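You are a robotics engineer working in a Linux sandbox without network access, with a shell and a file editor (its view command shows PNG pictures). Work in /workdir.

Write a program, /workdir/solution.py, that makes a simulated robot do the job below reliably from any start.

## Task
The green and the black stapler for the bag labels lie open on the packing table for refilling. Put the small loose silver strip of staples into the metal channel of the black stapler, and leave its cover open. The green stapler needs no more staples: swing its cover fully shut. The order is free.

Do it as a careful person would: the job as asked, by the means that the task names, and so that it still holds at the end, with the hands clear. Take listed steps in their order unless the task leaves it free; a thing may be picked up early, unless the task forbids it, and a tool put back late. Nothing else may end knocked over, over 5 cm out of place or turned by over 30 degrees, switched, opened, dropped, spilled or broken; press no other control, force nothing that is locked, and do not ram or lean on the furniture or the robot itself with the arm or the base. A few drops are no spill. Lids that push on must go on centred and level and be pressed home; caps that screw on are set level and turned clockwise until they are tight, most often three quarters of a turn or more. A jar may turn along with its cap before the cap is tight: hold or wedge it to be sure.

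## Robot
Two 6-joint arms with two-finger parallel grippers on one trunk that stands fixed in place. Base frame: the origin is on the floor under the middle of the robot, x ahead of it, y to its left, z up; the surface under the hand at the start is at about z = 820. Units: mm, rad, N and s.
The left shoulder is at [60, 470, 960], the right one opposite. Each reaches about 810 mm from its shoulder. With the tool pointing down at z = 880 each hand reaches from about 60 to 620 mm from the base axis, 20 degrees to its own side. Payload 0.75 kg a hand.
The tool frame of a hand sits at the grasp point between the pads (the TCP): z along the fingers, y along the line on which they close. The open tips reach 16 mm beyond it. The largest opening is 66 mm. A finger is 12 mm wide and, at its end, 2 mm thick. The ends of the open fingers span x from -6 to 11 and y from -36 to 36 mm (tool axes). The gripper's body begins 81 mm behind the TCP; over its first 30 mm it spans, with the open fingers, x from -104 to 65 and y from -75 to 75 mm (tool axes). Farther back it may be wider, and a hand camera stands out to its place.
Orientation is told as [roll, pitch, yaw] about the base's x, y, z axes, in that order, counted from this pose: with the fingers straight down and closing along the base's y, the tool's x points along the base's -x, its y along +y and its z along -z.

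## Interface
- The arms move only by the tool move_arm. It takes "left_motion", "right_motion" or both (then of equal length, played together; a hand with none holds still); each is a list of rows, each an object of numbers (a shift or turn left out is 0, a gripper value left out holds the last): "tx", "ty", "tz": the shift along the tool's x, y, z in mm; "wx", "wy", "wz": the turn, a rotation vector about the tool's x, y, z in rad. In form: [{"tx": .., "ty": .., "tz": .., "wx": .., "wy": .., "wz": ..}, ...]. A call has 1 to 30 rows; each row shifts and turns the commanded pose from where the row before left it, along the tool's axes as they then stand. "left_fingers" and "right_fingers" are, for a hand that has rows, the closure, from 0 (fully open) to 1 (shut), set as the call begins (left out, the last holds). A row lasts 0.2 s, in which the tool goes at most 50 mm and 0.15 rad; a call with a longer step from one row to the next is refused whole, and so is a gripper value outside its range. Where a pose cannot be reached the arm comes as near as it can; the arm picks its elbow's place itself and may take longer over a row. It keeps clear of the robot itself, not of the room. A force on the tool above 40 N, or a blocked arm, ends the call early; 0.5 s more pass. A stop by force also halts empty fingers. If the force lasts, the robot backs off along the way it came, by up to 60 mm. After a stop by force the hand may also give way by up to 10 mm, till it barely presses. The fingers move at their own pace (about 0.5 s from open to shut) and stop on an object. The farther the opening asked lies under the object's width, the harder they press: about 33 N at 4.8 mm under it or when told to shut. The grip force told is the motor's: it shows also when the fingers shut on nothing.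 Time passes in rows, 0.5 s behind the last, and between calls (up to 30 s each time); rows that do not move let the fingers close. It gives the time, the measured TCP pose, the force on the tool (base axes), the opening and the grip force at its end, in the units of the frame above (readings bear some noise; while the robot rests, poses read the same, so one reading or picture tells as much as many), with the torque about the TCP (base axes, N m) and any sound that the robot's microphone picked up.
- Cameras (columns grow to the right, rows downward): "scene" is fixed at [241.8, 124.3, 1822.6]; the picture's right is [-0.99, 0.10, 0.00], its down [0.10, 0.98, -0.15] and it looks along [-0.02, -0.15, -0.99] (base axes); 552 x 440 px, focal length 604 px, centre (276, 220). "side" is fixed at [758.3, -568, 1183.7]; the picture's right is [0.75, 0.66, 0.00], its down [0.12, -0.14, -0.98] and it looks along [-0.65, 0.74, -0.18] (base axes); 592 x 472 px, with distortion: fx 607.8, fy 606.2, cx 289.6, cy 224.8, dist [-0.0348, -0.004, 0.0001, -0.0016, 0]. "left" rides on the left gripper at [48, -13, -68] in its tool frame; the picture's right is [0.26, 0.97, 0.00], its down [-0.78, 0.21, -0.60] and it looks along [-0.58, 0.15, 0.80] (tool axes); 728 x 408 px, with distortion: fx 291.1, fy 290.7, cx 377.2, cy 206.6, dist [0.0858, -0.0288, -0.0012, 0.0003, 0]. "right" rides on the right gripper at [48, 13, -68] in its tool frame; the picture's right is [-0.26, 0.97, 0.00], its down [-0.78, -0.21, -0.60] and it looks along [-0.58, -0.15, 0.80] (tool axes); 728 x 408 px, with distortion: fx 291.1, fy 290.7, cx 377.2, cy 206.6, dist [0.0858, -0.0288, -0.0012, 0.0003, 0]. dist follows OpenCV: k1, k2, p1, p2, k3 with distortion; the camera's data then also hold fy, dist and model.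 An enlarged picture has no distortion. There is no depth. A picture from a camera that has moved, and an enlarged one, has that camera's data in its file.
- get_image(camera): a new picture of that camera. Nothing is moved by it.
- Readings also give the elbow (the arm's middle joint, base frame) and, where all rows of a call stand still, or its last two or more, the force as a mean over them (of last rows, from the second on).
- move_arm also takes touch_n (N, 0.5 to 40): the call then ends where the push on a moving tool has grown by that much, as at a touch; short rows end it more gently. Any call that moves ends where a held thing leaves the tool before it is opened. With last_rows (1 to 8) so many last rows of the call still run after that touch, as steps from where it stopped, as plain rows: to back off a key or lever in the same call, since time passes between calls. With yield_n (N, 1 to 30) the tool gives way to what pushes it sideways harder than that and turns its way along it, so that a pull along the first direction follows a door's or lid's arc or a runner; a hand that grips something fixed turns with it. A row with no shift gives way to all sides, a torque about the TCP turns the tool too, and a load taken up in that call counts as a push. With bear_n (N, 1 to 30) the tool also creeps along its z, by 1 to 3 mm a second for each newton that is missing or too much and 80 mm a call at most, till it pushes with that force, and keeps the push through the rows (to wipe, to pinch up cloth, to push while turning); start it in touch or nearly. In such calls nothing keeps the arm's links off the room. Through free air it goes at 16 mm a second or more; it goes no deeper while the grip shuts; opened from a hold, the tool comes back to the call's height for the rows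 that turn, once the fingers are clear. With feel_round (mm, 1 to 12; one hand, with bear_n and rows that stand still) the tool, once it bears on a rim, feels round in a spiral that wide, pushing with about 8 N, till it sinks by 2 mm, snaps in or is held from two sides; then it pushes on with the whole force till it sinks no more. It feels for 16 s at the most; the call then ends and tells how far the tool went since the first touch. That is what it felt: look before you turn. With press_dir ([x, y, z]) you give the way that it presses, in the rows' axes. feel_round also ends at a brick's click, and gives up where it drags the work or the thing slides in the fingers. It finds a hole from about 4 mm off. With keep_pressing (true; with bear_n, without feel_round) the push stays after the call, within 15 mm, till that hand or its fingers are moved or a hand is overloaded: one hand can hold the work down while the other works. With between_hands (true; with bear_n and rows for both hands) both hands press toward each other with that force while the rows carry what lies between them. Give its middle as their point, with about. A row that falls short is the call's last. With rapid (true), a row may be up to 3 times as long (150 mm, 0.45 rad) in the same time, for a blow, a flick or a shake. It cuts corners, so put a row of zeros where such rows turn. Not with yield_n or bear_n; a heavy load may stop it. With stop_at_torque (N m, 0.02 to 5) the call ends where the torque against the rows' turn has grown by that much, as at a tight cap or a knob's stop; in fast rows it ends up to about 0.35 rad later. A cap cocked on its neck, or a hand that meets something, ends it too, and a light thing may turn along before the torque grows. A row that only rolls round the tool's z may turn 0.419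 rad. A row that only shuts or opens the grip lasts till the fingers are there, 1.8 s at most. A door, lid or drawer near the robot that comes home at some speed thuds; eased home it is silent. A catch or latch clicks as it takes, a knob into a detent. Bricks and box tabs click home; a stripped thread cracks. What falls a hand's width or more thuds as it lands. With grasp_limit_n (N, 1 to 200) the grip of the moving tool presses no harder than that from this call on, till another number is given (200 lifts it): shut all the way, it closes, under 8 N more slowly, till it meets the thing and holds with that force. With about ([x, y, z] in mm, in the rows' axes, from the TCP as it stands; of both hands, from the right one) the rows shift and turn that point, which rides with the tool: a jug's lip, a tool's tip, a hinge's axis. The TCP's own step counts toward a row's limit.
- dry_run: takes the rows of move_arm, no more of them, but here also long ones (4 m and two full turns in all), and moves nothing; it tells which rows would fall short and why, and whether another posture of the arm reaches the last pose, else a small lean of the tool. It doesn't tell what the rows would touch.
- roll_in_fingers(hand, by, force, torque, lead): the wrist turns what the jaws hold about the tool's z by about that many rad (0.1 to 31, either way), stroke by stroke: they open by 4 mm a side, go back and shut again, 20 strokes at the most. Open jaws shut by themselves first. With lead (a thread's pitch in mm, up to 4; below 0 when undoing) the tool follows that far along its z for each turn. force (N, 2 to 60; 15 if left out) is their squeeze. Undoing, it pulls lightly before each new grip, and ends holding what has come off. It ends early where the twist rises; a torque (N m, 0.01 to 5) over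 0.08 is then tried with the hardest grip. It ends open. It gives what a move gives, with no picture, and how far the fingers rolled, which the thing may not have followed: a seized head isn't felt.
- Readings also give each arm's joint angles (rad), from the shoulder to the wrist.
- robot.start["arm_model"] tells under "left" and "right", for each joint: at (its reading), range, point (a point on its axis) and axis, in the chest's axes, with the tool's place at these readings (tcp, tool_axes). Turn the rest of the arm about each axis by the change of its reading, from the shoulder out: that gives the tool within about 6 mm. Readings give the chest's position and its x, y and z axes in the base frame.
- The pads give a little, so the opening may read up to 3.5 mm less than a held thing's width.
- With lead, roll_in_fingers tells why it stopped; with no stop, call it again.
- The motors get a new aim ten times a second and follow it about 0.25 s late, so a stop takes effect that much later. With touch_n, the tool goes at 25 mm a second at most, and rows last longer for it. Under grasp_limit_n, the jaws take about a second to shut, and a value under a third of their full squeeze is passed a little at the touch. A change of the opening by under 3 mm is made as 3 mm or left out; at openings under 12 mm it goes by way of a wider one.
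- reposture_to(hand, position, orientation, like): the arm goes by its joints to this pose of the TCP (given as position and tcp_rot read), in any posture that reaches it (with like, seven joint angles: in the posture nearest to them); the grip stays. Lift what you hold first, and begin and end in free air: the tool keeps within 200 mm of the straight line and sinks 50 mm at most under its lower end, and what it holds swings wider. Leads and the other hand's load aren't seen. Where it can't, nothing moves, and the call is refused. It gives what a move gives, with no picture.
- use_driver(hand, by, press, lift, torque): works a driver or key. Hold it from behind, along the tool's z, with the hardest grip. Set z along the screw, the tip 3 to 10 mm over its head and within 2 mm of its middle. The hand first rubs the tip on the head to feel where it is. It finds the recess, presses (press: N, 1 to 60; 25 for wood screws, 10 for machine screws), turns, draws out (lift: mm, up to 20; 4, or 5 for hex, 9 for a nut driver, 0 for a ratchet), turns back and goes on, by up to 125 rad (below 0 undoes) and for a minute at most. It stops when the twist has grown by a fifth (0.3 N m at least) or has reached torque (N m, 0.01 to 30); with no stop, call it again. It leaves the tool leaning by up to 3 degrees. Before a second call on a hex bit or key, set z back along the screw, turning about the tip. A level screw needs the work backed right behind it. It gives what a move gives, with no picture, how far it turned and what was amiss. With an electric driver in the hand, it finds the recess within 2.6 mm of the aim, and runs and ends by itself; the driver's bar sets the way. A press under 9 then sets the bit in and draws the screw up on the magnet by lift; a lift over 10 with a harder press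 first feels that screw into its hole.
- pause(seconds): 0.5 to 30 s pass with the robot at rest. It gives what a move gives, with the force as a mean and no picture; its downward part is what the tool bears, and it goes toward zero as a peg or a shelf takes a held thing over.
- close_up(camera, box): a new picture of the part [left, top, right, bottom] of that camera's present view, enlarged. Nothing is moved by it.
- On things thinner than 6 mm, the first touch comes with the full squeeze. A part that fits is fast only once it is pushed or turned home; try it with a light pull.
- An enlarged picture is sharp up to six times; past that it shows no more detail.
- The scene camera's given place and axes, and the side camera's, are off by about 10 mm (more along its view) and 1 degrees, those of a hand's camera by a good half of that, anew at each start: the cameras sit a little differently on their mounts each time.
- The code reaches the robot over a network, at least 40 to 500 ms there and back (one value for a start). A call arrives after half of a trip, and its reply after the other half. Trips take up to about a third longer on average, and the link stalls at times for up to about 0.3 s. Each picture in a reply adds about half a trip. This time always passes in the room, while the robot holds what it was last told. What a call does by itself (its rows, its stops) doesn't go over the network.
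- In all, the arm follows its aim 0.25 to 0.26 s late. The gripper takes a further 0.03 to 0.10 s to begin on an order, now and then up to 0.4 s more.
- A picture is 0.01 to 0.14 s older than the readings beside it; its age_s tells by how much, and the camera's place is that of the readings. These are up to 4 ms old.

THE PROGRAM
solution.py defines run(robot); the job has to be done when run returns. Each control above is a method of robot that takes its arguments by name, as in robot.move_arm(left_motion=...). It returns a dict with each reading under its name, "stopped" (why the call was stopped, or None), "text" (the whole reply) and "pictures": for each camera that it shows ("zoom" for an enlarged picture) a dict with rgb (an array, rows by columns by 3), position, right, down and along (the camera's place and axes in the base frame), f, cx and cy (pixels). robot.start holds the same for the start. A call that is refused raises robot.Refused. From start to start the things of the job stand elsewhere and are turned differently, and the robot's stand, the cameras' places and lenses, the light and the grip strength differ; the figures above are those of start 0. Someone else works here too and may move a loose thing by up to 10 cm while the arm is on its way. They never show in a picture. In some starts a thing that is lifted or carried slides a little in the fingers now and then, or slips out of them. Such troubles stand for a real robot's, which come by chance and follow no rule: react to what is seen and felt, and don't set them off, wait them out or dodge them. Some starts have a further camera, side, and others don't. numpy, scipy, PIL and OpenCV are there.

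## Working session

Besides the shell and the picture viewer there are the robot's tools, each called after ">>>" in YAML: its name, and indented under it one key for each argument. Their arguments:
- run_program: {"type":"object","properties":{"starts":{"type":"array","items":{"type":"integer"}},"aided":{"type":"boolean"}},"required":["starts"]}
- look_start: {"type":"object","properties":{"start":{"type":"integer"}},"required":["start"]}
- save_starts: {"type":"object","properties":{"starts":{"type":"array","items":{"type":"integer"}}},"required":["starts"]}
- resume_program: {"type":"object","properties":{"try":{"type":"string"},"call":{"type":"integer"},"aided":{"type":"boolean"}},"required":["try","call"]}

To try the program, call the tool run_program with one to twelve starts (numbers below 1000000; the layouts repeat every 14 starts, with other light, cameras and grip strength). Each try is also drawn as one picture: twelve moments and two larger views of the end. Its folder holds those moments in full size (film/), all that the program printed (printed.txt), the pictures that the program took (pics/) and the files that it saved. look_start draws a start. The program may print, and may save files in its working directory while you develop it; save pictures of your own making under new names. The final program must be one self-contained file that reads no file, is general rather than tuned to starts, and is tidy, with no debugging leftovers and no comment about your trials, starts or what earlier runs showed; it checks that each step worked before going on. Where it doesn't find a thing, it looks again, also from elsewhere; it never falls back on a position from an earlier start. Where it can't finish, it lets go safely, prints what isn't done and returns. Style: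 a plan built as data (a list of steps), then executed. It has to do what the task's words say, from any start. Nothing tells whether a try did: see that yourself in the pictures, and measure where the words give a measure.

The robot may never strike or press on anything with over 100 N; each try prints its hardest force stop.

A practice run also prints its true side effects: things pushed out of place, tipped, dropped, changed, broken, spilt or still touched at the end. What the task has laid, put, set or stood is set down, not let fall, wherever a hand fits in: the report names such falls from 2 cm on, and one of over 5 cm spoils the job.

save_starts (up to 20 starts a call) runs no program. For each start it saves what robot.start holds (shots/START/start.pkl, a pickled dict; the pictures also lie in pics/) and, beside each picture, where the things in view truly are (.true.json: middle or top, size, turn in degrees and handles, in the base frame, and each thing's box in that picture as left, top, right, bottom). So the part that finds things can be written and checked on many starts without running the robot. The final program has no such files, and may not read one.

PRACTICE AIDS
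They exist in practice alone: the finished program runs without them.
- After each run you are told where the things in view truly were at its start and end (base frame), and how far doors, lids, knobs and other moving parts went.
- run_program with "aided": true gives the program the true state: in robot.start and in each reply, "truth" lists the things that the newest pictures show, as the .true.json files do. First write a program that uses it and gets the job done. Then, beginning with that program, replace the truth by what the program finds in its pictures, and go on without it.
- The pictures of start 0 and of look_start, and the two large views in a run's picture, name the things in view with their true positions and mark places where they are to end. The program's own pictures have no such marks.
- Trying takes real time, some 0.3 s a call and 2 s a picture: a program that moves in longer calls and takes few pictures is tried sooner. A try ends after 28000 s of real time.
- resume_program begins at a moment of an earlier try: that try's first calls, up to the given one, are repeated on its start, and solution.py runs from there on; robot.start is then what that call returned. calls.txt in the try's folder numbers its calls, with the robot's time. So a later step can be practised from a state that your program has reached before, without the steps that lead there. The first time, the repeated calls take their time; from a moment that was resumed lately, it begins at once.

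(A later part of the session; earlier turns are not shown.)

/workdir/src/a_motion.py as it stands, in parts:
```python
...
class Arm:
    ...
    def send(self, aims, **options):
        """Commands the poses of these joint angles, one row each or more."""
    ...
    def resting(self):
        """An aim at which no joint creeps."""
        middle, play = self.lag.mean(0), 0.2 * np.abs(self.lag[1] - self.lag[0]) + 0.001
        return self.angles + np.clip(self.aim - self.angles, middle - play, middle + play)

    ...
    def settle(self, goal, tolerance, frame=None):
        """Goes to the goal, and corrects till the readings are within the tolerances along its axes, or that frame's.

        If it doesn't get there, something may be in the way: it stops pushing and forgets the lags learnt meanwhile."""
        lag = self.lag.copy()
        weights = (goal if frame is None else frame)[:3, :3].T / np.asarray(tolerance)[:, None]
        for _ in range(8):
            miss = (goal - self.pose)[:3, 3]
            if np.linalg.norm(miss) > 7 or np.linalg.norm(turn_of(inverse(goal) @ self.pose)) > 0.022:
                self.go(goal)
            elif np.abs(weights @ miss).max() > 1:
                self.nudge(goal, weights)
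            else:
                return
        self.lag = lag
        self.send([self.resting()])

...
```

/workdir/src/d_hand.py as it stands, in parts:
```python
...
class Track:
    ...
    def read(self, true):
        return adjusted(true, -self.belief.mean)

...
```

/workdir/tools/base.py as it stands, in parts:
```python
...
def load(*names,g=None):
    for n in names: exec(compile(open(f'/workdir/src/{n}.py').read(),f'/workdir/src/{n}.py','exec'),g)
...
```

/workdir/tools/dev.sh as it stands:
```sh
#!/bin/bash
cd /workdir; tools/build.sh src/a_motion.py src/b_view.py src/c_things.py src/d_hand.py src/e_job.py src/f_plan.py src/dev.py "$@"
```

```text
truly, at the start (base frame, mm): staple strip middle [262.0, 242.0, 822.0], turned 146.0 degrees; black stapler staple channel top [382.0, -22.0, 848.0], turned -45.0 degrees; green stapler cover middle [300.0, -170.0, 865.0], turned to 125.0 degrees (shut 4.0, open 125.0); black stapler cover middle [295.0, 65.0, 872.0], turned to 125.0 degrees (shut 4.0, open 125.0); green stapler magazine middle [365.0, -235.0, 843.0], turned to 14.0 degrees (shut 14.0, open 0.0); black stapler magazine middle [372.0, -12.0, 845.0], turned to 14.0 degrees (shut 14.0, open 0.0); green stapler middle [362.0, -232.0, 835.0], turned -45.0 degrees; black stapler middle [369.0, -9.0, 835.0], turned -45.0 degrees; paper label middle [482.0, -2.0, 820.0], its own corners [[470.0, -34.0, 820.0], [500.0, -31.0, 820.0], [494.0, 30.0, 820.0], [464.0, 27.0, 820.0]], 100% lying open; sweet bun middle [514.0, 81.0, 839.0]; sweet bun middle [513.0, 138.0, 838.0]; labelled bun bag middle [588.0, -372.0, 856.0], turned -120.0 degrees; sweet bun middle [571.0, 79.0, 839.0]; open film bag middle [571.0, 108.0, 835.0]; labelled bun bag middle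 [688.0, -305.0, 948.0], turned 5.0 degrees; sweet bun middle [571.0, 137.0, 839.0]
truly, at the end (base frame, mm): staple strip middle [371.0, -12.0, 847.0], turned 134.0 degrees; black stapler staple channel top [382.0, -22.0, 848.0], turned -45.0 degrees; green stapler cover middle [361.0, -210.0, 863.0], turned to 4.5 degrees (shut 4.0, open 125.0); sweet bun middle [560.0, 492.0, 839.0]; paper label middle [486.0, 318.0, 820.0], its own corners [[452.0, 315.0, 820.0], [467.0, 290.0, 820.0], [520.0, 321.0, 820.0], [505.0, 346.0, 820.0]], 100% lying open; paper label middle [490.0, 300.0, 820.0], its own corners [[457.0, 292.0, 820.0], [476.0, 269.0, 820.0], [523.0, 308.0, 820.0], [504.0, 331.0, 821.0]], 100% lying open; green stapler magazine middle [365.0, -214.0, 843.0], turned to 14.0 degrees (shut 14.0, open 0.0); open film bag middle [614.0, 527.0, 835.0]; sweet bun middle [616.0, 497.0, 839.0]; labelled bun bag middle [588.0, -372.0, 856.0], turned -120.0 degrees; paper label middle [482.0, 272.0, 820.0], its own corners [[475.0, 306.0, 821.0], [451.0, 287.0, 820.0], [489.0, 238.0, 820.0], [513.0, 257.0, 820.0]], 100% lying open; paper label middle [498.0, 276.0, 821.0], its own corners [[502.0, 242.0, 821.0], [527.0, 258.0, 821.0], [494.0, 310.0, 821.0], [469.0, 294.0, 821.0]], 100% lying open; foil wrapper middle [418.0, -564.0, 708.0], its own corners [[369.0, -537.0, 700.0], [379.0, -603.0, 700.0], [467.0, -585.0, 701.0], [459.0, -527.0, 700.0]], 90% lying open; green stapler middle [362.0, -211.0, 835.0], turned -45.0 degrees; paper label middle [518.0, 282.0, 820.0], its own corners [[518.0, 248.0, 820.0], [545.0, 261.0, 820.0], [518.0, 316.0, 821.0], [491.0, 303.0, 821.0]], 100% lying open; paper label middle [493.0, 255.0, 821.0], its own corners [[492.0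, 289.0, 821.0], [465.0, 275.0, 821.0], [494.0, 221.0, 820.0], [521.0, 235.0, 820.0]], 100% lying open
truly, parts that move: green stapler cover turns from 4 (shut) to 125 (open) degrees: 125 at the start, 4.5 to 125 on the way, 4.5 at the end; black stapler cover turns from 4 (shut) to 125 (open) degrees: 125 at the start, 125 to 125 on the way, 125 at the end; green stapler magazine turns from 14 (shut) to 0 (open) degrees: 14 at the start, 14 to 14 on the way, 14 at the end; black stapler magazine turns from 14 (shut) to 0 (open) degrees: 14 at the start, 14 to 14 on the way, 14 at the end; staple drawer slides from 0 (shut) to 300 (open) mm: 0 at the start, 0 to 0 on the way, 0 at the end
pick_strip: the strip of staples isn't where it was
Done: shut the green stapler
Done: put the strip into the black stapler

start 108: the program ran to its end; ended at 234 s after 162 calls; force stops 0; side effects: none; picture: runs/042_start108/film.png
truly, at the start (base frame, mm): staple strip middle [415.0, 228.0, 822.0], turned -100.0 degrees; black stapler staple channel top [432.0, -72.0, 848.0], turned -45.0 degrees; green stapler cover middle [350.0, -220.0, 865.0], turned to 125.0 degrees (shut 4.0, open 125.0); black stapler cover middle [345.0, 15.0, 872.0], turned to 125.0 degrees (shut 4.0, open 125.0); black stapler magazine middle [422.0, -62.0, 845.0], turned to 14.0 degrees (shut 14.0, open 0.0); black stapler middle [419.0, -59.0, 835.0], turned -45.0 degrees; green stapler magazine middle [415.0, -285.0, 843.0], turned to 14.0 degrees (shut 14.0, open 0.0); green stapler middle [412.0, -282.0, 835.0], turned -45.0 degrees; sweet bun middle [564.0, 31.0, 839.0]; sweet bun middle [563.0, 88.0, 838.0]; paper label middle [532.0, -52.0, 820.0],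 its own corners [[520.0, -85.0, 820.0], [550.0, -81.0, 820.0], [544.0, -20.0, 820.0], [514.0, -23.0, 820.0]], 100% lying open; paper label middle [543.0, 205.0, 821.0], its own corners [[542.0, 239.0, 821.0], [515.0, 225.0, 821.0], [544.0, 170.0, 820.0], [571.0, 185.0, 820.0]], 100% lying open; paper label middle [532.0, 222.0, 820.0], its own corners [[525.0, 256.0, 821.0], [501.0, 237.0, 820.0], [539.0, 188.0, 820.0], [563.0, 207.0, 820.0]], 100% lying open; paper label middle [558.0, 196.0, 821.0], its own corners [[525.0, 185.0, 821.0], [546.0, 164.0, 820.0], [591.0, 207.0, 820.0], [570.0, 228.0, 821.0]], 100% lying open; paper label middle [548.0, 226.0, 821.0], its own corners [[552.0, 192.0, 821.0], [577.0, 208.0, 821.0], [544.0, 260.0, 821.0], [519.0, 244.0, 821.0]], 100% lying open; paper label middle [582.0, 162.0, 821.0], its own corners [[548.0, 158.0, 821.0], [564.0, 133.0, 820.0], [616.0, 166.0, 820.0], [600.0, 191.0, 821.0]], 100% lying open
truly, at the end (base frame, mm): staple strip middle [429.0, -69.0, 850.0], turned -45.0 degrees; black stapler staple channel top [432.0, -72.0, 848.0], turned -45.0 degrees; green stapler cover middle [419.0, -262.0, 863.0], turned to 4.5 degrees (shut 4.0, open 125.0); green stapler magazine middle [424.0, -267.0, 843.0], turned to 14.0 degrees (shut 14.0, open 0.0); green stapler middle [421.0, -263.0, 835.0], turned -48.0 degrees; labelled bun bag middle [638.0, -422.0, 856.0], turned -120.0 degrees
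truly, parts that move: green stapler cover turns from 4 (shut) to 125 (open) degrees: 125 at the start, 4.5 to 125 on the way, 4.5 at the end; black stapler cover turns from 4 (shut) to 125 (open) degrees: 125 at the start, 125 to 125 on the way, 125 at the end; black stapler magazine turns from 14 (shut) to 0 (open) degrees: 14 at the start, 14 to 14 on the way, 14 at the end; green stapler magazine turns from 14 (shut) to 0 (open) degrees: 14 at the start, 14 to 14 on the way, 14 at the end
carry_strip: the left arm was stopped in row 21 (left hand): the held thing left the tool
Done: shut the green stapler
Done: put the strip into the black stapler

start 109: the program ran to its end; ended at 249 s after 152 calls; force stops 0; side effects: none; picture: runs/042_start109/film.png
truly, at the start (base frame, mm): staple strip middle [294.0, 229.0, 822.0], turned -141.0 degrees; black stapler staple channel top [432.0, -22.0, 848.0], turned -45.0 degrees; green stapler cover middle [350.0, -170.0, 865.0], turned to 125.0 degrees (shut 4.0, open 125.0); green stapler magazine middle [415.0, -235.0, 843.0], turned to 14.0 degrees (shut 14.0, open 0.0); green stapler middle [412.0, -232.0, 835.0], turned -45.0 degrees; black stapler magazine middle [422.0, -12.0, 845.0], turned to 14.0 degrees (shut 14.0, open 0.0); sweet bun middle [610.0, 492.0, 839.0]; sweet bun middle [603.0, 550.0, 839.0]; black stapler cover middle [345.0, 65.0, 872.0], turned to 125.0 degrees (shut 4.0, open 125.0); paper label middle [536.0, 318.0, 820.0], its own corners [[502.0, 315.0, 820.0], [517.0, 290.0, 820.0], [570.0, 321.0, 820.0], [555.0, 346.0, 820.0]], 100% lying open; black stapler middle [419.0, -9.0, 835.0], turned -45.0 degrees; paper label middle [540.0, 300.0, 820.0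], its own corners [[507.0, 292.0, 820.0], [526.0, 269.0, 820.0], [573.0, 308.0, 820.0], [554.0, 331.0, 821.0]], 100% lying open; sweet bun middle [547.0, 669.0, 839.0]; paper label middle [532.0, 272.0, 820.0], its own corners [[525.0, 306.0, 821.0], [501.0, 287.0, 820.0], [539.0, 238.0, 820.0], [563.0, 257.0, 820.0]], 100% lying open; paper label middle [548.0, 276.0, 821.0], its own corners [[552.0, 242.0, 821.0], [577.0, 258.0, 821.0], [544.0, 310.0, 821.0], [519.0, 294.0, 821.0]], 100% lying open; sweet bun middle [666.0, 497.0, 839.0]
truly, at the end (base frame, mm): staple strip middle [430.0, -20.0, 850.0], turned 134.0 degrees; black stapler staple channel top [432.0, -22.0, 848.0], turned -45.0 degrees; green stapler cover middle [423.0, -235.0, 863.0], turned to 4.5 degrees (shut 4.0, open 125.0); sweet bun middle [547.0, 669.0, 839.0]; sweet bun middle [603.0, 550.0, 839.0]; green stapler magazine middle [427.0, -240.0, 843.0], turned to 14.0 degrees (shut 14.0, open 0.0); sweet bun middle [610.0, 492.0, 839.0]; paper label middle [536.0, 318.0, 820.0], its own corners [[502.0, 315.0, 820.0], [517.0, 290.0, 820.0], [570.0, 321.0, 820.0], [555.0, 346.0, 820.0]], 100% lying open; green stapler middle [424.0, -237.0, 835.0], turned -52.0 degrees; sweet bun middle [604.0, 670.0, 839.0]; paper label middle [540.0, 300.0, 820.0], its own corners [[507.0, 292.0, 820.0], [526.0, 269.0, 820.0], [573.0, 308.0, 820.0], [554.0, 331.0, 821.0]], 100% lying open; open film bag middle [576.0, 727.0, 835.0]
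truly, parts that move: green stapler cover turns from 4 (shut) to 125 (open) degrees: 125 at the start, 4.5 to 125 on the way, 4.5 at the end; green stapler magazine turns from 14 (shut) to 0 (open) degrees: 14 at the start, 14 to 14 on the way, 14 at the end; black stapler magazine turns from 14 (shut) to 0 (open) degrees: 14 at the start, 10.1 to 14 on the way, 14 at the end; black stapler cover turns from 4 (shut) to 125 (open) degrees: 125 at the start, 125 to 125 on the way, 125 at the end; staple drawer slides from 0 (shut) to 300 (open) mm: 0 at the start, 0 to 0 on the way, 0 at the end
Done: shut the green stapler
Done: put the strip into the black stapler

start 110: the program ran to its end; ended at 212 s after 157 calls; force stops 0; side effects: none; picture: runs/042_start110/film.png
truly, at the start (base frame, mm): staple strip middle [447.0, 35.0, 822.0], turned -135.0 degrees; black stapler staple channel top [432.0, -22.0, 848.0], turned -45.0 degrees; green stapler cover middle [350.0, -170.0, 865.0], turned to 125.0 degrees (shut 4.0, open 125.0); green stapler magazine middle [415.0, -235.0, 843.0], turned to 14.0 degrees (shut 14.0, open 0.0); green stapler middle [412.0, -232.0, 835.0], turned -45.0 degrees; sweet bun middle [610.0, 492.0, 839.0]; sweet bun middle [603.0, 550.0, 839.0]; black stapler magazine middle [422.0, -12.0, 845.0], turned to 14.0 degrees (shut 14.0, open 0.0); paper label middle [536.0, 318.0, 820.0], its own corners [[502.0, 315.0, 820.0], [517.0, 290.0, 820.0], [570.0, 321.0, 820.0], [555.0, 346.0, 820.0]], 100% lying open; black stapler cover middle [345.0, 65.0, 872.0], turned to 125.0 degrees (shut 4.0, open 125.0); paper label middle [540.0, 300.0, 820.0], its own corners [[507.0, 292.0, 820.0], [526.0, 269.0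, 820.0], [573.0, 308.0, 820.0], [554.0, 331.0, 821.0]], 100% lying open; black stapler middle [419.0, -9.0, 835.0], turned -45.0 degrees; paper label middle [532.0, 272.0, 820.0], its own corners [[525.0, 306.0, 821.0], [501.0, 287.0, 820.0], [539.0, 238.0, 820.0], [563.0, 257.0, 820.0]], 100% lying open; paper label middle [548.0, 276.0, 821.0], its own corners [[552.0, 242.0, 821.0], [577.0, 258.0, 821.0], [544.0, 310.0, 821.0], [519.0, 294.0, 821.0]], 100% lying open; sweet bun middle [666.0, 497.0, 839.0]; open film bag middle [664.0, 527.0, 835.0]
truly, at the end (base frame, mm): staple strip middle [417.0, -6.0, 845.0], turned -46.0 degrees; black stapler staple channel top [432.0, -21.0, 848.0], turned -44.0 degrees; green stapler cover middle [406.0, -224.0, 863.0], turned to 4.5 degrees (shut 4.0, open 125.0); green stapler magazine middle [410.0, -229.0, 843.0], turned to 14.0 degrees (shut 14.0, open 0.0); sweet bun middle [610.0, 492.0, 839.0]; paper label middle [536.0, 318.0, 820.0], its own corners [[502.0, 315.0, 820.0], [517.0, 290.0, 820.0], [570.0, 321.0, 820.0], [555.0, 346.0, 820.0]], 100% lying open; green stapler middle [407.0, -226.0, 835.0], turned -46.0 degrees; paper label middle [540.0, 300.0, 820.0], its own corners [[507.0, 292.0, 820.0], [526.0, 269.0, 820.0], [573.0, 308.0, 820.0], [554.0, 331.0, 821.0]], 100% lying open
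truly, parts that move: green stapler cover turns from 4 (shut) to 125 (open) degrees: 125 at the start, 4.5 to 125 on the way, 4.5 at the end; green stapler magazine turns from 14 (shut) to 0 (open) degrees: 14 at the start, 14 to 14 on the way, 14 at the end; black stapler magazine turns from 14 (shut) to 0 (open) degrees: 14 at the start, 13.1 to 14 on the way, 14 at the end; black stapler cover turns from 4 (shut) to 125 (open) degrees: 125 at the start, 125 to 125 on the way, 125 at the end
review_cover: the green stapler isn't in sight
Done: shut the green stapler
Done: put the strip into the black stapler

start 111: the program ran to its end; ended at 215 s after 151 calls; force stops 0; side effects: none; picture: runs/042_start111/film.png
truly, at the start (base frame, mm): staple strip middle [266.0, 259.0, 822.0], turned -109.0 degrees; black stapler staple channel top [382.0, 28.0, 848.0], turned -45.0 degrees; green stapler cover middle [300.0, -120.0, 865.0], turned to 125.0 degrees (shut 4.0, open 125.0); black stapler cover middle [295.0, 115.0, 872.0], turned to 125.0 degrees (shut 4.0, open 125.0); green stapler magazine middle [365.0, -185.0, 843.0], turned to 14.0 degrees (shut 14.0, open 0.0); black stapler magazine middle [372.0, 38.0, 845.0], turned to 14.0 degrees (shut 14.0, open 0.0); green stapler middle [362.0, -182.0, 835.0], turned -45.0 degrees; black stapler middle [369.0, 41.0, 835.0], turned -45.0 degrees; paper label middle [482.0, 48.0, 820.0], its own corners [[470.0, 16.0, 820.0], [500.0, 19.0, 820.0], [494.0, 80.0, 820.0], [464.0, 77.0, 820.0]], 100% lying open; sweet bun middle [514.0, 131.0, 839.0]; sweet bun middle [513.0, 188.0, 838.0]; sweet bun middle [571.0, 129.0, 839.0]; open film bag middle [571.0, 157.0, 835.0]; sweet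 bun middle [571.0, 187.0, 839.0]; labelled bun bag middle [588.0, -322.0, 856.0], turned -120.0 degrees; staple drawer middle [412.0, 80.0, 725.0], slid to 0.0 (shut 0.0, open 300.0)
truly, at the end (base frame, mm): staple strip middle [371.0, 42.0, 846.0], turned -45.0 degrees; black stapler staple channel top [383.0, 29.0, 848.0], turned -45.0 degrees; green stapler cover middle [358.0, -176.0, 863.0], turned to 4.5 degrees (shut 4.0, open 125.0); paper label middle [486.0, 368.0, 820.0], its own corners [[452.0, 365.0, 820.0], [467.0, 339.0, 820.0], [520.0, 370.0, 820.0], [505.0, 396.0, 820.0]], 100% lying open; sweet bun middle [560.0, 542.0, 839.0]; sweet bun middle [553.0, 600.0, 839.0]; paper label middle [490.0, 350.0, 820.0], its own corners [[457.0, 341.0, 820.0], [476.0, 318.0, 820.0], [523.0, 358.0, 820.0], [504.0, 381.0, 821.0]], 100% lying open; paper label middle [482.0, 322.0, 820.0], its own corners [[475.0, 356.0, 821.0], [451.0, 337.0, 820.0], [489.0, 288.0, 820.0], [513.0, 307.0, 820.0]], 100% lying open; paper label middle [498.0, 326.0, 821.0], its own corners [[502.0, 292.0, 821.0], [527.0, 308.0, 821.0], [494.0, 360.0, 821.0], [469.0, 344.0, 821.0]], 100% lying open; paper label middle [518.0, 332.0, 820.0], its own corners [[518.0, 297.0, 820.0], [545.0, 311.0, 820.0], [518.0, 366.0, 821.0], [491.0, 353.0, 821.0]], 100% lying open; paper label middle [493.0, 305.0, 821.0], its own corners [[492.0, 339.0, 821.0], [465.0, 325.0, 821.0], [494.0, 270.0, 820.0], [521.0, 285.0, 820.0]], 100% lying open; sweet bun middle [616.0, 547.0, 839.0]; paper label middle [508.0, 296.0, 821.0], its own corners [[475.0, 285.0, 821.0], [496.0, 264.0, 820.0], [541.0, 307.0, 820.0], [520.0, 328.0, 821.0]], 100% lying open; open film bag middle [614.0, 577.0, 835.0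]; label drawer middle [412.0, 660.0, 725.0], slid to 0.0 (shut 0.0, open 300.0); foil wrapper middle [418.0, -514.0, 708.0], its own corners [[369.0, -487.0, 700.0], [379.0, -553.0, 700.0], [467.0, -535.0, 701.0], [459.0, -477.0, 700.0]], 90% lying open
truly, parts that move: green stapler cover turns from 4 (shut) to 125 (open) degrees: 125 at the start, 4.5 to 125 on the way, 4.5 at the end; black stapler cover turns from 4 (shut) to 125 (open) degrees: 125 at the start, 125 to 125 on the way, 125 at the end; green stapler magazine turns from 14 (shut) to 0 (open) degrees: 14 at the start, 14 to 14 on the way, 14 at the end; black stapler magazine turns from 14 (shut) to 0 (open) degrees: 14 at the start, 14 to 14 on the way, 14 at the end; staple drawer slides from 0 (shut) to 300 (open) mm: 0 at the start, 0 to 0 on the way, 0 at the end; label drawer slides from 0 (shut) to 300 (open) mm: 0 at the start, 0 to 0 on the way, 0 at the end
pick_strip: the strip of staples isn't where it was
Done: shut the green stapler
Done: put the strip into the black stapler
```

```bash
cd /workdir; echo 105; sed -n '/pinch_cover/,/survey/p' runs/042_start105/dev.txt | grep -v "^  spot" | cut -c1-150 | awk '/likeness/{printf "%s ", $2; next} {print}' | head -30; echo 109; sed -n '/carry_strip/,$p' runs/042_start109/dev.txt | cut -c1-160; echo 110; grep -B3 -A8 "let_go" runs/042_start110/dev.txt | cut -c1-150 | head -30
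```

```text
105
> pinch_cover 2.5 20.2
  3g ok 0.84 z2.8 tip=[-90.8  10.1 134. ] d=[ 2.8 10.   8.2] e=4.0 [-3.2 -2.3  3.4] p=[ 376. -241.] [-44.5 138.1  13.6]
> swing_cover 2.5 32.0
1.00 0.80 0.69 0.35   8g ok 0.91 z1.0 tip=[ 58.4  -3.  183.4] d=[ 1.7 -0.8 -0.2] e=-4.3 [-4.7 -0.1  2.8] p=[ 379. -250.] [-43.  115.4  14.1]
  9g ok 0.92 z2.4 tip=[ 58.6  -2.6 183.4] d=[ 0.9  0.  -0.4] e=-4.7 [-4.6 -0.   2.8] p=[ 378. -251.] [-42.8 114.6  14. ]
  strayed 11 [  3.7 -10.4]
> pinch_cover 2.5 47.8
  10g ok 0.88 z2.6 tip=[-67.2   6.9 156. ] d=[ 3.9  8.7 13.9] e=9.2 [-2.2 -1.3  3.3] p=[ 378. -251.] [-42.8 114.7  14.1]
> swing_cover 2.5 60.2
1.00 0.89 0.83 0.83 0.68     ! t=71.8 p=[ 393.1 -280.   870.4] F=13 op=22.8 elbow=1.70 lag=[-1 -5 -9 -1  7 -4]  heard: click
0.59   17g ok 1.00 z1.0 tip=[ 87.6  12.2 179.3] d=[5.2 1.7 0. ] e=-4.2 [-4.8 -0.1  2.7] p=[ 345. -243.] [-41.9  21.   14. ]
  18g ok 0.94 z3.5 tip=[ 86.9  12.2 179.3] d=[ 2.1  0.7 -0.1] e=-4.2 [-4.8 -0.3  2.7] p=[ 345. -243.] [-42.1  22.1  14. ]
  strayed 29 [-29.3  -3. ]
> survey 2.5 84.0
109
> carry_strip 167.8 104.7
  arrived [ 0.3 -0.5  3.6] 33
  unsettled [ 0.1 -0.7 -2.5] [4, 4, 2]
  34b ok 0.99 z1.6 tip=[68.4 -1.3 44. ] d=[-0.2  0.   0.1] e=-6.0 [ 3.6 -1.7 -0.7] p=[376.  31.] [-44.7 137.6  13.9]
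> insert_strip 194.8 104.7
  unsettled [1.7 0.6 1. ] [4, 0.5, 1.0]
  35b ok 0.96 z2.1 tip=[68.6  0.4 37.7] d=[0.2 0.  0.1] e=-5.9 [ 3.6 -1.6 -0.6] p=[376.  31.] [-44.6 137.6  13.9]
  unsettled [-1.   0.8  1.6] [5, 0.3, 0.6]
  36b ok 0.95 z2.0 tip=[71.7  0.5 34. ] d=[-0.6 -0.2  0.2] e=-5.7 [ 3.5 -1.5 -0.6] p=[376.  31.] [-44.6 137.6  13.9]
   37last [-0.1  2.2  4.1] 8.3
  release [-0.18, 0.23, -0.34] [-0.  -0.1  0. ] [-0.16, 0.59, -0.55]
> inspect_channel 235.5 104.7
  38b ok 1.00 z1.7 tip=[33.  -0.3 55.9] d=[ 0.1 -0.   0.4] e=-5.3 [ 3.5 -1.6 -0.6] p=[376.  31.] [-44.3 137.6  13.9]
  end 1.09 at 57.0 from 28
  39b ok 0.98 z1.7 tip=[67.4  0.4 47.1] d=[ 0.4  0.3 -0.8] e=-6.2 [ 3.4 -1.6 -0.5] p=[376.  31.] [-44.5 137.6  13.9]
  end 0.96 at 57.2 from 28
110
  likeness 0.66 9p
  spot g 0.84 [ 363. -189.] 
  10g FAIL 0.60 z1.0 tip=[ 94.3 -19.7 204.6] d=[0. 0. 0.] e=-4.1 [ 1.   0.8 -1. ] p=[ 363. -189.] [-44.1  63.5  14. ]
> let_go 2.7 52.2
> survey 2.7 54.0
  spot g 0.82 [ 365. -202.] 
  11g ok 0.92 z1.0 tip=[ 31.9 -34.8 206.2] d=[  0.5 -10.7  -3.7] e=-6.8 [ 1.9 -0.  -0.5] p=[ 379. -193.] [-44.2  77.2  14. ]
  12g ok 0.92 z3.2 tip=[-11.9 -43.1 208. ] d=[ 1.  -8.   1.4] e=-3.6 [ 1.   0.4 -0.9] p=[ 378. -195.] [-44.6  77.8  13.7]
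  13g ok 0.77 z3.3 tip=[ 76.6 -22.4 199.9] d=[-0.4  1.6 -2.1] e=-5.7 [ 1.3  0.5 -1.4] p=[ 378. -195.] [-45.4  77.5  13.6]
> pinch_cover 2.7 61.7
  14g ok 0.95 z2.4 tip=[-20.2   2.4 154.7] d=[2.2 1.6 1.8] e=-3.9 [ 2.5  1.  -1.3] p=[ 378. -195.] [-45.3  77.5  13.6]
> swing_cover 2.7 76.8
```

```bash
cd /workdir && python3 - <<'EOF'
import pickle,numpy as np
np.set_printoptions(precision=1,suppress=True,linewidth=200)
L=[]
with open('runs/042_start109/lag.pkl','rb') as f:
    while True:
        try: L.append(pickle.load(f))
        except EOFError: break
for e in L:
    if e['side']=='left' and 170<e['t']<240: print(e['t'],e['gain'],e['p'],(e['d'][:3]*1000).round(1),(e['seen'][:3]*1000).round(0),(e['lag'][:,:3].T.ravel()*1000).round(0))
EOF
grep -h "black stapler magazine turns" -r runs/042_start109/*.txt | head -2; ls runs/042_start109
```

```text
178.6 0.5 [458.8   0.7 876.1] [  196.3    -0.  -1141.4] [  7. -34.  -1.] [  0.   6. -34.   1. -13.   3.]
180.3 0.35 [457.6   1.3 866.5] [0.  4.9 0. ] [  4. -10.  -2.] [  0.   6. -34.   1.  -7.   5.]
181.9 0.35 [457.8   1.1 867.1] [-1.  -8.2  0. ] [ -1. -42.  -2.] [  0.   6. -36.  -3.  -7.   5.]
183.5 0.35 [458.3   1.4 867.7] [-1.  -7.5  0. ] [  0. -44.  -0.] [ -0.   6. -38.  -4.  -7.   5.]
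185.3 0.35 [458.6   1.6 868.2] [ 0.  -6.7  0. ] [  1. -46.   1.] [  0.   6. -40.  -5.  -7.   5.]
186.9 0.35 [457.8   0.4 868.4] [ 0.5 -6.   0. ] [  4. -46.  -1.] [  0.   6. -42.  -5.  -7.   5.]
188.6 0.35 [458.1   0.2 869. ] [-1.6 -5.8  0. ] [ -2. -48.  -1.] [ -0.   5. -44.  -6.  -7.   5.]
190.2 0.35 [459.    1.8 869.4] [-1.5 -4.9  0. ] [  1. -47.  -3.] [ -1.   5. -45.  -6.  -7.   5.]
191.9 0.35 [458.4   0.6 870. ] [ 1.2 -4.3  0. ] [  4. -50.   0.] [ -0.   5. -46.  -7.  -7.   5.]
197.2 0.35 [428.2 -20.8 861.5] [-2.1  8.8  0. ] [ -1.   0. -11.] [  0.   6. -34.   1.  -7.   5.]
198.8 0.5 [429.3 -21.9 859.7] [-0. -0.  0.] [ -2. -39.  -0.] [ -0.   6. -34.   1.  -7.   5.]
200.4 0.35 [429.4 -21.7 859.9] [-1.3 -6.8  0. ] [ -1. -40.  -1.] [ -0.   6. -34.   1.  -7.   5.]
202.1 0.35 [430.2 -21.3 859.9] [-0.9 -6.5  0. ] [  0. -43.   1.] [ -0.   6. -36.   0.  -7.   5.]
203.7 0.35 [430.3 -21.2 860.3] [ 0.  -6.6  0. ] [  1. -44.   1.] [ -0.   6. -39.  -1.  -7.   5.]
205.4 0.35 [428.9 -22.  860.9] [ 0.5 -5.9  0. ] [  3. -45.   3.] [ -0.   6. -40.  -2.  -7.   5.]
207.0 0.35 [430.  -21.4 861.5] [-2.  -4.9  0. ] [ -0. -45.   2.] [ -1.   5. -42.  -2.  -7.   5.]
208.7 0.35 [430.3 -21.6 862.2] [ 0. -4.  0.] [  0. -47.   6.] [ -1.   5. -43.  -3.  -7.   5.]
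212.1 0.35 [429.5 -21.3 854.5] [1.  4.5 0. ] [  5. -10.   4.] [  0.   6. -34.   1.  -7.   5.]
213.8 0.5 [431.4 -23.6 855. ] [ -0.  -11.5   0. ] [ -2. -49.  10.] [  0.   6. -36.  -3.  -7.   5.]
215.4 0.35 [431.6 -23.3 855.8] [-0.9 -9.8  0. ] [ -1. -48.   0.] [  0.   6. -42.  -6.  -7.   5.]
217.1 0.35 [432.  -23.6 856.7] [ 0.  -8.5  0. ] [  0. -52.   4.] [ -0.   6. -44.  -6.  -7.   5.]
218.7 0.35 [432.2 -23.5 857.5] [ 0.  -7.2  0. ] [  1. -51.   1.] [ -0.   6. -47.  -7.  -7.   5.]
220.4 0.35 [432.3 -24.  859. ] [ 0. -6.  0.] [  2. -52.   3.] [ -0.   6. -48.  -8.  -7.   5.]
222.0 0.35 [432.2 -24.3 859.5] [ 0.  -3.8  0. ] [  1. -52.   3.] [ -0.   6. -50.  -8.  -7.   5.]
223.7 0.35 [432.4 -24.3 860.2] [-0.6 -3.1  0. ] [  0. -52.   3.] [ -0.   6. -51.  -9.  -7.   5.]
227.1 0.35 [432.9 -23.5 859.2] [ 0.9 -1.8  0. ] [  6. -36.  -3.] [  0.   6. -34.   1.  -7.   5.]
228.7 0.35 [432.2 -24.3 859.4] [ 0.8 -2.7  0. ] [  5. -38.  -1.] [  0.   6. -35.   1.  -7.   5.]
230.4 0.35 [432.1 -24.4 860.1] [-0.9 -2.4  0. ] [ -0. -37.  -0.] [  0.   6. -36.   0.  -7.   5.]
232.0 0.35 [432.8 -23.8 860.7] [-1.2 -1.3  0. ] [  1. -35.  -3.] [  0.   6. -36.   0.  -7.   5.]
235.5 0.5 [428.4 -17.3 866.9] [ -0.  -47.1  23. ] [  1. -63.  17.] [  0.   6. -36.   0.  -7.   5.]
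238.9 0.5 [405.3   2.9 881.2] [  10.6 -141.7  184.7] [  5. -51.   0.] [  0.   6. -46.  -4.  -5.  11.]
calls.txt
dev.txt
film
film.png
lag.pkl
log.pkl
pics
printed.txt
solution.py
```

```bash
cd /workdir && python3 - <<'EOF'
p='src/a_motion.py'; s=open(p).read()
a='''        If it doesn't get there, something may be in the way: it stops pushing and forgets the lags learnt meanwhile."""'''
b='''        If it doesn't get there, something may be in the way: it stops pushing and forgets the lags learnt meanwhile,
        except where they lift the shoulder."""'''
assert a in s; s=s.replace(a,b)
a='''        self.lag = lag
        self.send([self.resting()])'''
b='''        lag[:, 1] = np.minimum(lag[:, 1], self.lag[:, 1])
        self.lag = lag
        self.send([self.resting()])'''
assert a in s; s=s.replace(a,b); open(p,'w').write(s)
EOF
tools/build.sh src/a_motion.py src/b_view.py src/c_things.py src/d_hand.py src/e_job.py src/f_plan.py && rm -rf old/src_043 && cp -r src old/src_043
wc -l solution.py; awk 'length>125 {print FILENAME": "FNR}' solution.py; grep -n "open(\|pickle\|note(\|truth\|print(" solution.py; python3 -m pyflakes solution.py 2>&1 | head; python3 - <<'EOF'
import ast,re
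s=open('/workdir/solution.py').read(); t=ast.parse(s)
names=[n.name for n in ast.walk(t) if isinstance(n,(ast.FunctionDef,ast.ClassDef))]+[x.id for n in t.body if isinstance(n,ast.Assign) for tg in n.targets for x in ast.walk(tg) if isinstance(x,ast.Name)]
print([n for n in set(names) if len(re.findall(r'\b'+n+r'\b',s))<2])
EOF
```

```text
1425 solution.py
1404:        print(f"{action.__name__}: {trouble}")
1425:        print("Done:" if task.done() else "Not done:", task.goal)
python3.13: No module named pyflakes
[]
```

>>> run_program:
  starts: [112,113,114,115,116,117,118,119,120,121,122,123]

```text
start 112: the program ran to its end; ended at 174 s after 122 calls; force stops 0; side effects: none; picture: runs/043_start112/film.png
truly, at the start (base frame, mm): staple strip middle [419.0, 202.0, 822.0], turned 165.0 degrees; black stapler staple channel top [382.0, 28.0, 848.0], turned -45.0 degrees; green stapler cover middle [300.0, -120.0, 865.0], turned to 125.0 degrees (shut 4.0, open 125.0); black stapler cover middle [295.0, 115.0, 872.0], turned to 125.0 degrees (shut 4.0, open 125.0); black stapler magazine middle [372.0, 38.0, 845.0], turned to 14.0 degrees (shut 14.0, open 0.0); black stapler middle [369.0, 41.0, 835.0], turned -45.0 degrees; green stapler magazine middle [365.0, -185.0, 843.0], turned to 14.0 degrees (shut 14.0, open 0.0); green stapler middle [362.0, -182.0, 835.0], turned -45.0 degrees; paper label middle [482.0, 48.0, 820.0], its own corners [[470.0, 16.0, 820.0], [500.0, 19.0, 820.0], [494.0, 80.0, 820.0], [464.0, 77.0, 820.0]], 100% lying open; sweet bun middle [514.0, 131.0, 839.0]; sweet bun middle [513.0, 188.0, 838.0]; sweet bun middle [571.0, 129.0, 839.0]; open film bag middle [571.0, 157.0, 835.0]; sweet bun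 middle [571.0, 187.0, 839.0]; labelled bun bag middle [588.0, -322.0, 856.0], turned -120.0 degrees; paper label middle [532.0, 262.0, 821.0], its own corners [[498.0, 258.0, 821.0], [514.0, 233.0, 820.0], [566.0, 266.0, 820.0], [550.0, 291.0, 821.0]], 100% lying open
truly, at the end (base frame, mm): staple strip middle [374.0, 30.0, 849.0], turned 133.0 degrees; black stapler staple channel top [379.0, 25.0, 848.0], turned -46.0 degrees; green stapler cover middle [359.0, -173.0, 863.0], turned to 4.5 degrees (shut 4.0, open 125.0); paper label middle [486.0, 368.0, 820.0], its own corners [[452.0, 365.0, 820.0], [467.0, 339.0, 820.0], [520.0, 370.0, 820.0], [505.0, 396.0, 820.0]], 100% lying open; paper label middle [490.0, 350.0, 820.0], its own corners [[457.0, 341.0, 820.0], [476.0, 318.0, 820.0], [523.0, 358.0, 820.0], [504.0, 381.0, 821.0]], 100% lying open; paper label middle [482.0, 322.0, 820.0], its own corners [[475.0, 356.0, 821.0], [451.0, 337.0, 820.0], [489.0, 288.0, 820.0], [513.0, 307.0, 820.0]], 100% lying open; paper label middle [498.0, 326.0, 821.0], its own corners [[502.0, 292.0, 821.0], [527.0, 308.0, 821.0], [494.0, 360.0, 821.0], [469.0, 344.0, 821.0]], 100% lying open; paper label middle [518.0, 332.0, 820.0], its own corners [[518.0, 297.0, 820.0], [545.0, 311.0, 820.0], [518.0, 366.0, 821.0], [491.0, 353.0, 821.0]], 100% lying open; paper label middle [493.0, 305.0, 821.0], its own corners [[492.0, 339.0, 821.0], [465.0, 325.0, 821.0], [494.0, 270.0, 820.0], [521.0, 285.0, 820.0]], 100% lying open; paper label middle [508.0, 296.0, 821.0], its own corners [[475.0, 285.0, 821.0], [496.0, 264.0, 820.0], [541.0, 307.0, 820.0], [520.0, 328.0, 821.0]], 100% lying open; open film bag middle [614.0, 577.0, 835.0]; foil wrapper middle [418.0, -514.0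, 708.0], its own corners [[369.0, -487.0, 700.0], [379.0, -553.0, 700.0], [467.0, -535.0, 701.0], [459.0, -477.0, 700.0]], 90% lying open; paper label middle [526.0, 278.0, 821.0], its own corners [[493.0, 269.0, 821.0], [512.0, 246.0, 820.0], [559.0, 286.0, 820.0], [540.0, 309.0, 821.0]], 100% lying open; labelled bun bag middle [588.0, -322.0, 856.0], turned -120.0 degrees; green stapler magazine middle [364.0, -178.0, 843.0], turned to 14.0 degrees (shut 14.0, open 0.0)
truly, parts that move: green stapler cover turns from 4 (shut) to 125 (open) degrees: 125 at the start, 4.5 to 125 on the way, 4.5 at the end; black stapler cover turns from 4 (shut) to 125 (open) degrees: 125 at the start, 125 to 125 on the way, 125 at the end; black stapler magazine turns from 14 (shut) to 0 (open) degrees: 14 at the start, 14 to 14 on the way, 14 at the end; green stapler magazine turns from 14 (shut) to 0 (open) degrees: 14 at the start, 14 to 14 on the way, 14 at the end
Done: shut the green stapler
Done: put the strip into the black stapler

start 113: the program ran to its end; ended at 230 s after 144 calls; force stops 0; side effects: none; picture: runs/043_start113/film.png
truly, at the start (base frame, mm): staple strip middle [232.0, 210.0, 822.0], turned -56.0 degrees; black stapler staple channel top [382.0, -72.0, 848.0], turned -45.0 degrees; green stapler cover middle [300.0, -220.0, 865.0], turned to 125.0 degrees (shut 4.0, open 125.0); green stapler magazine middle [365.0, -285.0, 843.0], turned to 14.0 degrees (shut 14.0, open 0.0); green stapler middle [362.0, -282.0, 835.0], turned -45.0 degrees; sweet bun middle [497.0, 619.0, 839.0]; sweet bun middle [553.0, 500.0, 839.0]; sweet bun middle [560.0, 442.0, 839.0]; black stapler magazine middle [372.0, -62.0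, 845.0], turned to 14.0 degrees (shut 14.0, open 0.0); sweet bun middle [496.0, 677.0, 839.0]; black stapler middle [369.0, -59.0, 835.0], turned -45.0 degrees; paper label middle [486.0, 268.0, 820.0], its own corners [[452.0, 265.0, 820.0], [467.0, 240.0, 820.0], [520.0, 271.0, 820.0], [505.0, 296.0, 820.0]], 100% lying open; sweet bun middle [554.0, 620.0, 839.0]; black stapler cover middle [295.0, 15.0, 872.0], turned to 125.0 degrees (shut 4.0, open 125.0); open film bag middle [526.0, 677.0, 835.0]; paper label middle [490.0, 250.0, 820.0], its own corners [[457.0, 242.0, 820.0], [476.0, 219.0, 820.0], [523.0, 258.0, 820.0], [504.0, 281.0, 821.0]], 100% lying open
truly, at the end (base frame, mm): staple strip middle [379.0, -69.0, 849.0], turned -48.0 degrees; black stapler staple channel top [382.0, -73.0, 848.0], turned -45.0 degrees; green stapler cover middle [362.0, -281.0, 863.0], turned to 4.5 degrees (shut 4.0, open 125.0); green stapler magazine middle [367.0, -285.0, 843.0], turned to 14.0 degrees (shut 14.0, open 0.0); sweet bun middle [553.0, 500.0, 839.0]; sweet bun middle [560.0, 442.0, 839.0]; green stapler middle [364.0, -282.0, 835.0], turned -47.0 degrees; open film bag middle [526.0, 677.0, 835.0]; labelled bun bag middle [588.0, -422.0, 856.0], turned -120.0 degrees; sweet bun middle [609.0, 505.0, 838.0]; open film bag middle [614.0, 477.0, 835.0]; sweet bun middle [616.0, 447.0, 839.0]; paper label middle [486.0, 268.0, 820.0], its own corners [[452.0, 265.0, 820.0], [467.0, 240.0, 820.0], [520.0, 271.0, 820.0], [505.0, 296.0, 820.0]], 100% lying open; paper label middle [490.0, 250.0, 820.0], its own corners [[457.0, 242.0, 820.0], [476.0, 219.0, 820.0], [523.0, 258.0, 820.0], [504.0, 281.0, 821.0]], 100% lying open; foil wrapper middle [418.0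, -614.0, 708.0], its own corners [[369.0, -587.0, 700.0], [379.0, -653.0, 700.0], [467.0, -635.0, 701.0], [459.0, -577.0, 700.0]], 90% lying open
truly, parts that move: green stapler cover turns from 4 (shut) to 125 (open) degrees: 125 at the start, 4.5 to 125 on the way, 4.5 at the end; green stapler magazine turns from 14 (shut) to 0 (open) degrees: 14 at the start, 14 to 14 on the way, 14 at the end; black stapler magazine turns from 14 (shut) to 0 (open) degrees: 14 at the start, 13.5 to 14 on the way, 14 at the end; black stapler cover turns from 4 (shut) to 125 (open) degrees: 125 at the start, 125 to 125 on the way, 125 at the end; staple drawer slides from 0 (shut) to 300 (open) mm: 0 at the start, 0 to 0 on the way, 0 at the end
Done: shut the green stapler
Done: put the strip into the black stapler

start 114: the program ran to its end; ended at 181 s after 128 calls; force stops 0; side effects: none; picture: runs/043_start114/film.png
truly, at the start (base frame, mm): staple strip middle [319.0, 237.0, 822.0], turned -21.0 degrees; black stapler staple channel top [382.0, 28.0, 848.0], turned -45.0 degrees; green stapler cover middle [300.0, -120.0, 865.0], turned to 125.0 degrees (shut 4.0, open 125.0); black stapler cover middle [295.0, 115.0, 872.0], turned to 125.0 degrees (shut 4.0, open 125.0); green stapler magazine middle [365.0, -185.0, 843.0], turned to 14.0 degrees (shut 14.0, open 0.0); black stapler magazine middle [372.0, 38.0, 845.0], turned to 14.0 degrees (shut 14.0, open 0.0); green stapler middle [362.0, -182.0, 835.0], turned -45.0 degrees; black stapler middle [369.0, 41.0, 835.0], turned -45.0 degrees; paper label middle [482.0, 48.0, 820.0], its own corners [[470.0, 16.0, 820.0], [500.0, 19.0, 820.0], [494.0, 80.0, 820.0], [464.0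, 77.0, 820.0]], 100% lying open; sweet bun middle [514.0, 131.0, 839.0]; sweet bun middle [513.0, 188.0, 838.0]; sweet bun middle [571.0, 129.0, 839.0]; open film bag middle [571.0, 157.0, 835.0]; sweet bun middle [571.0, 187.0, 839.0]; labelled bun bag middle [588.0, -322.0, 856.0], turned -120.0 degrees; paper label middle [493.0, 305.0, 821.0], its own corners [[492.0, 339.0, 821.0], [465.0, 325.0, 821.0], [494.0, 270.0, 820.0], [521.0, 285.0, 820.0]], 100% lying open
truly, at the end (base frame, mm): staple strip middle [372.0, 36.0, 847.0], turned -44.0 degrees; black stapler staple channel top [381.0, 28.0, 848.0], turned -45.0 degrees; green stapler cover middle [359.0, -170.0, 863.0], turned to 4.5 degrees (shut 4.0, open 125.0); paper label middle [486.0, 368.0, 820.0], its own corners [[452.0, 365.0, 820.0], [467.0, 339.0, 820.0], [520.0, 370.0, 820.0], [505.0, 396.0, 820.0]], 100% lying open; sweet bun middle [560.0, 542.0, 839.0]; paper label middle [490.0, 350.0, 820.0], its own corners [[457.0, 341.0, 820.0], [476.0, 318.0, 820.0], [523.0, 358.0, 820.0], [504.0, 381.0, 821.0]], 100% lying open; paper label middle [482.0, 322.0, 820.0], its own corners [[475.0, 356.0, 821.0], [451.0, 337.0, 820.0], [489.0, 288.0, 820.0], [513.0, 307.0, 820.0]], 100% lying open; paper label middle [498.0, 326.0, 821.0], its own corners [[502.0, 292.0, 821.0], [527.0, 308.0, 821.0], [494.0, 360.0, 821.0], [469.0, 344.0, 821.0]], 100% lying open; paper label middle [518.0, 332.0, 820.0], its own corners [[518.0, 297.0, 820.0], [545.0, 311.0, 820.0], [518.0, 366.0, 821.0], [491.0, 353.0, 821.0]], 100% lying open; paper label middle [493.0, 305.0, 821.0], its own corners [[492.0, 339.0, 821.0], [465.0, 325.0, 821.0], [494.0, 270.0, 820.0], [521.0, 285.0, 820.0]], 100% lying open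; sweet bun middle [616.0, 547.0, 839.0]; open film bag middle [614.0, 577.0, 835.0]; paper label middle [508.0, 296.0, 821.0], its own corners [[475.0, 285.0, 821.0], [496.0, 264.0, 820.0], [541.0, 307.0, 820.0], [520.0, 328.0, 821.0]], 100% lying open; foil wrapper middle [418.0, -514.0, 708.0], its own corners [[369.0, -487.0, 700.0], [379.0, -553.0, 700.0], [467.0, -535.0, 701.0], [459.0, -477.0, 700.0]], 90% lying open; labelled bun bag middle [588.0, -322.0, 856.0], turned -120.0 degrees; paper label middle [526.0, 278.0, 821.0], its own corners [[493.0, 269.0, 821.0], [512.0, 246.0, 820.0], [559.0, 286.0, 820.0], [540.0, 309.0, 821.0]], 100% lying open
truly, parts that move: green stapler cover turns from 4 (shut) to 125 (open) degrees: 125 at the start, 4.5 to 125 on the way, 4.5 at the end; black stapler cover turns from 4 (shut) to 125 (open) degrees: 125 at the start, 125 to 125 on the way, 125 at the end; green stapler magazine turns from 14 (shut) to 0 (open) degrees: 14 at the start, 14 to 14 on the way, 14 at the end; black stapler magazine turns from 14 (shut) to 0 (open) degrees: 14 at the start, 13.6 to 14 on the way, 14 at the end
Done: shut the green stapler
Done: put the strip into the black stapler

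start 115: the program ran to its end; ended at 184 s after 142 calls; force stops 0; side effects: none; picture: runs/043_start115/film.png
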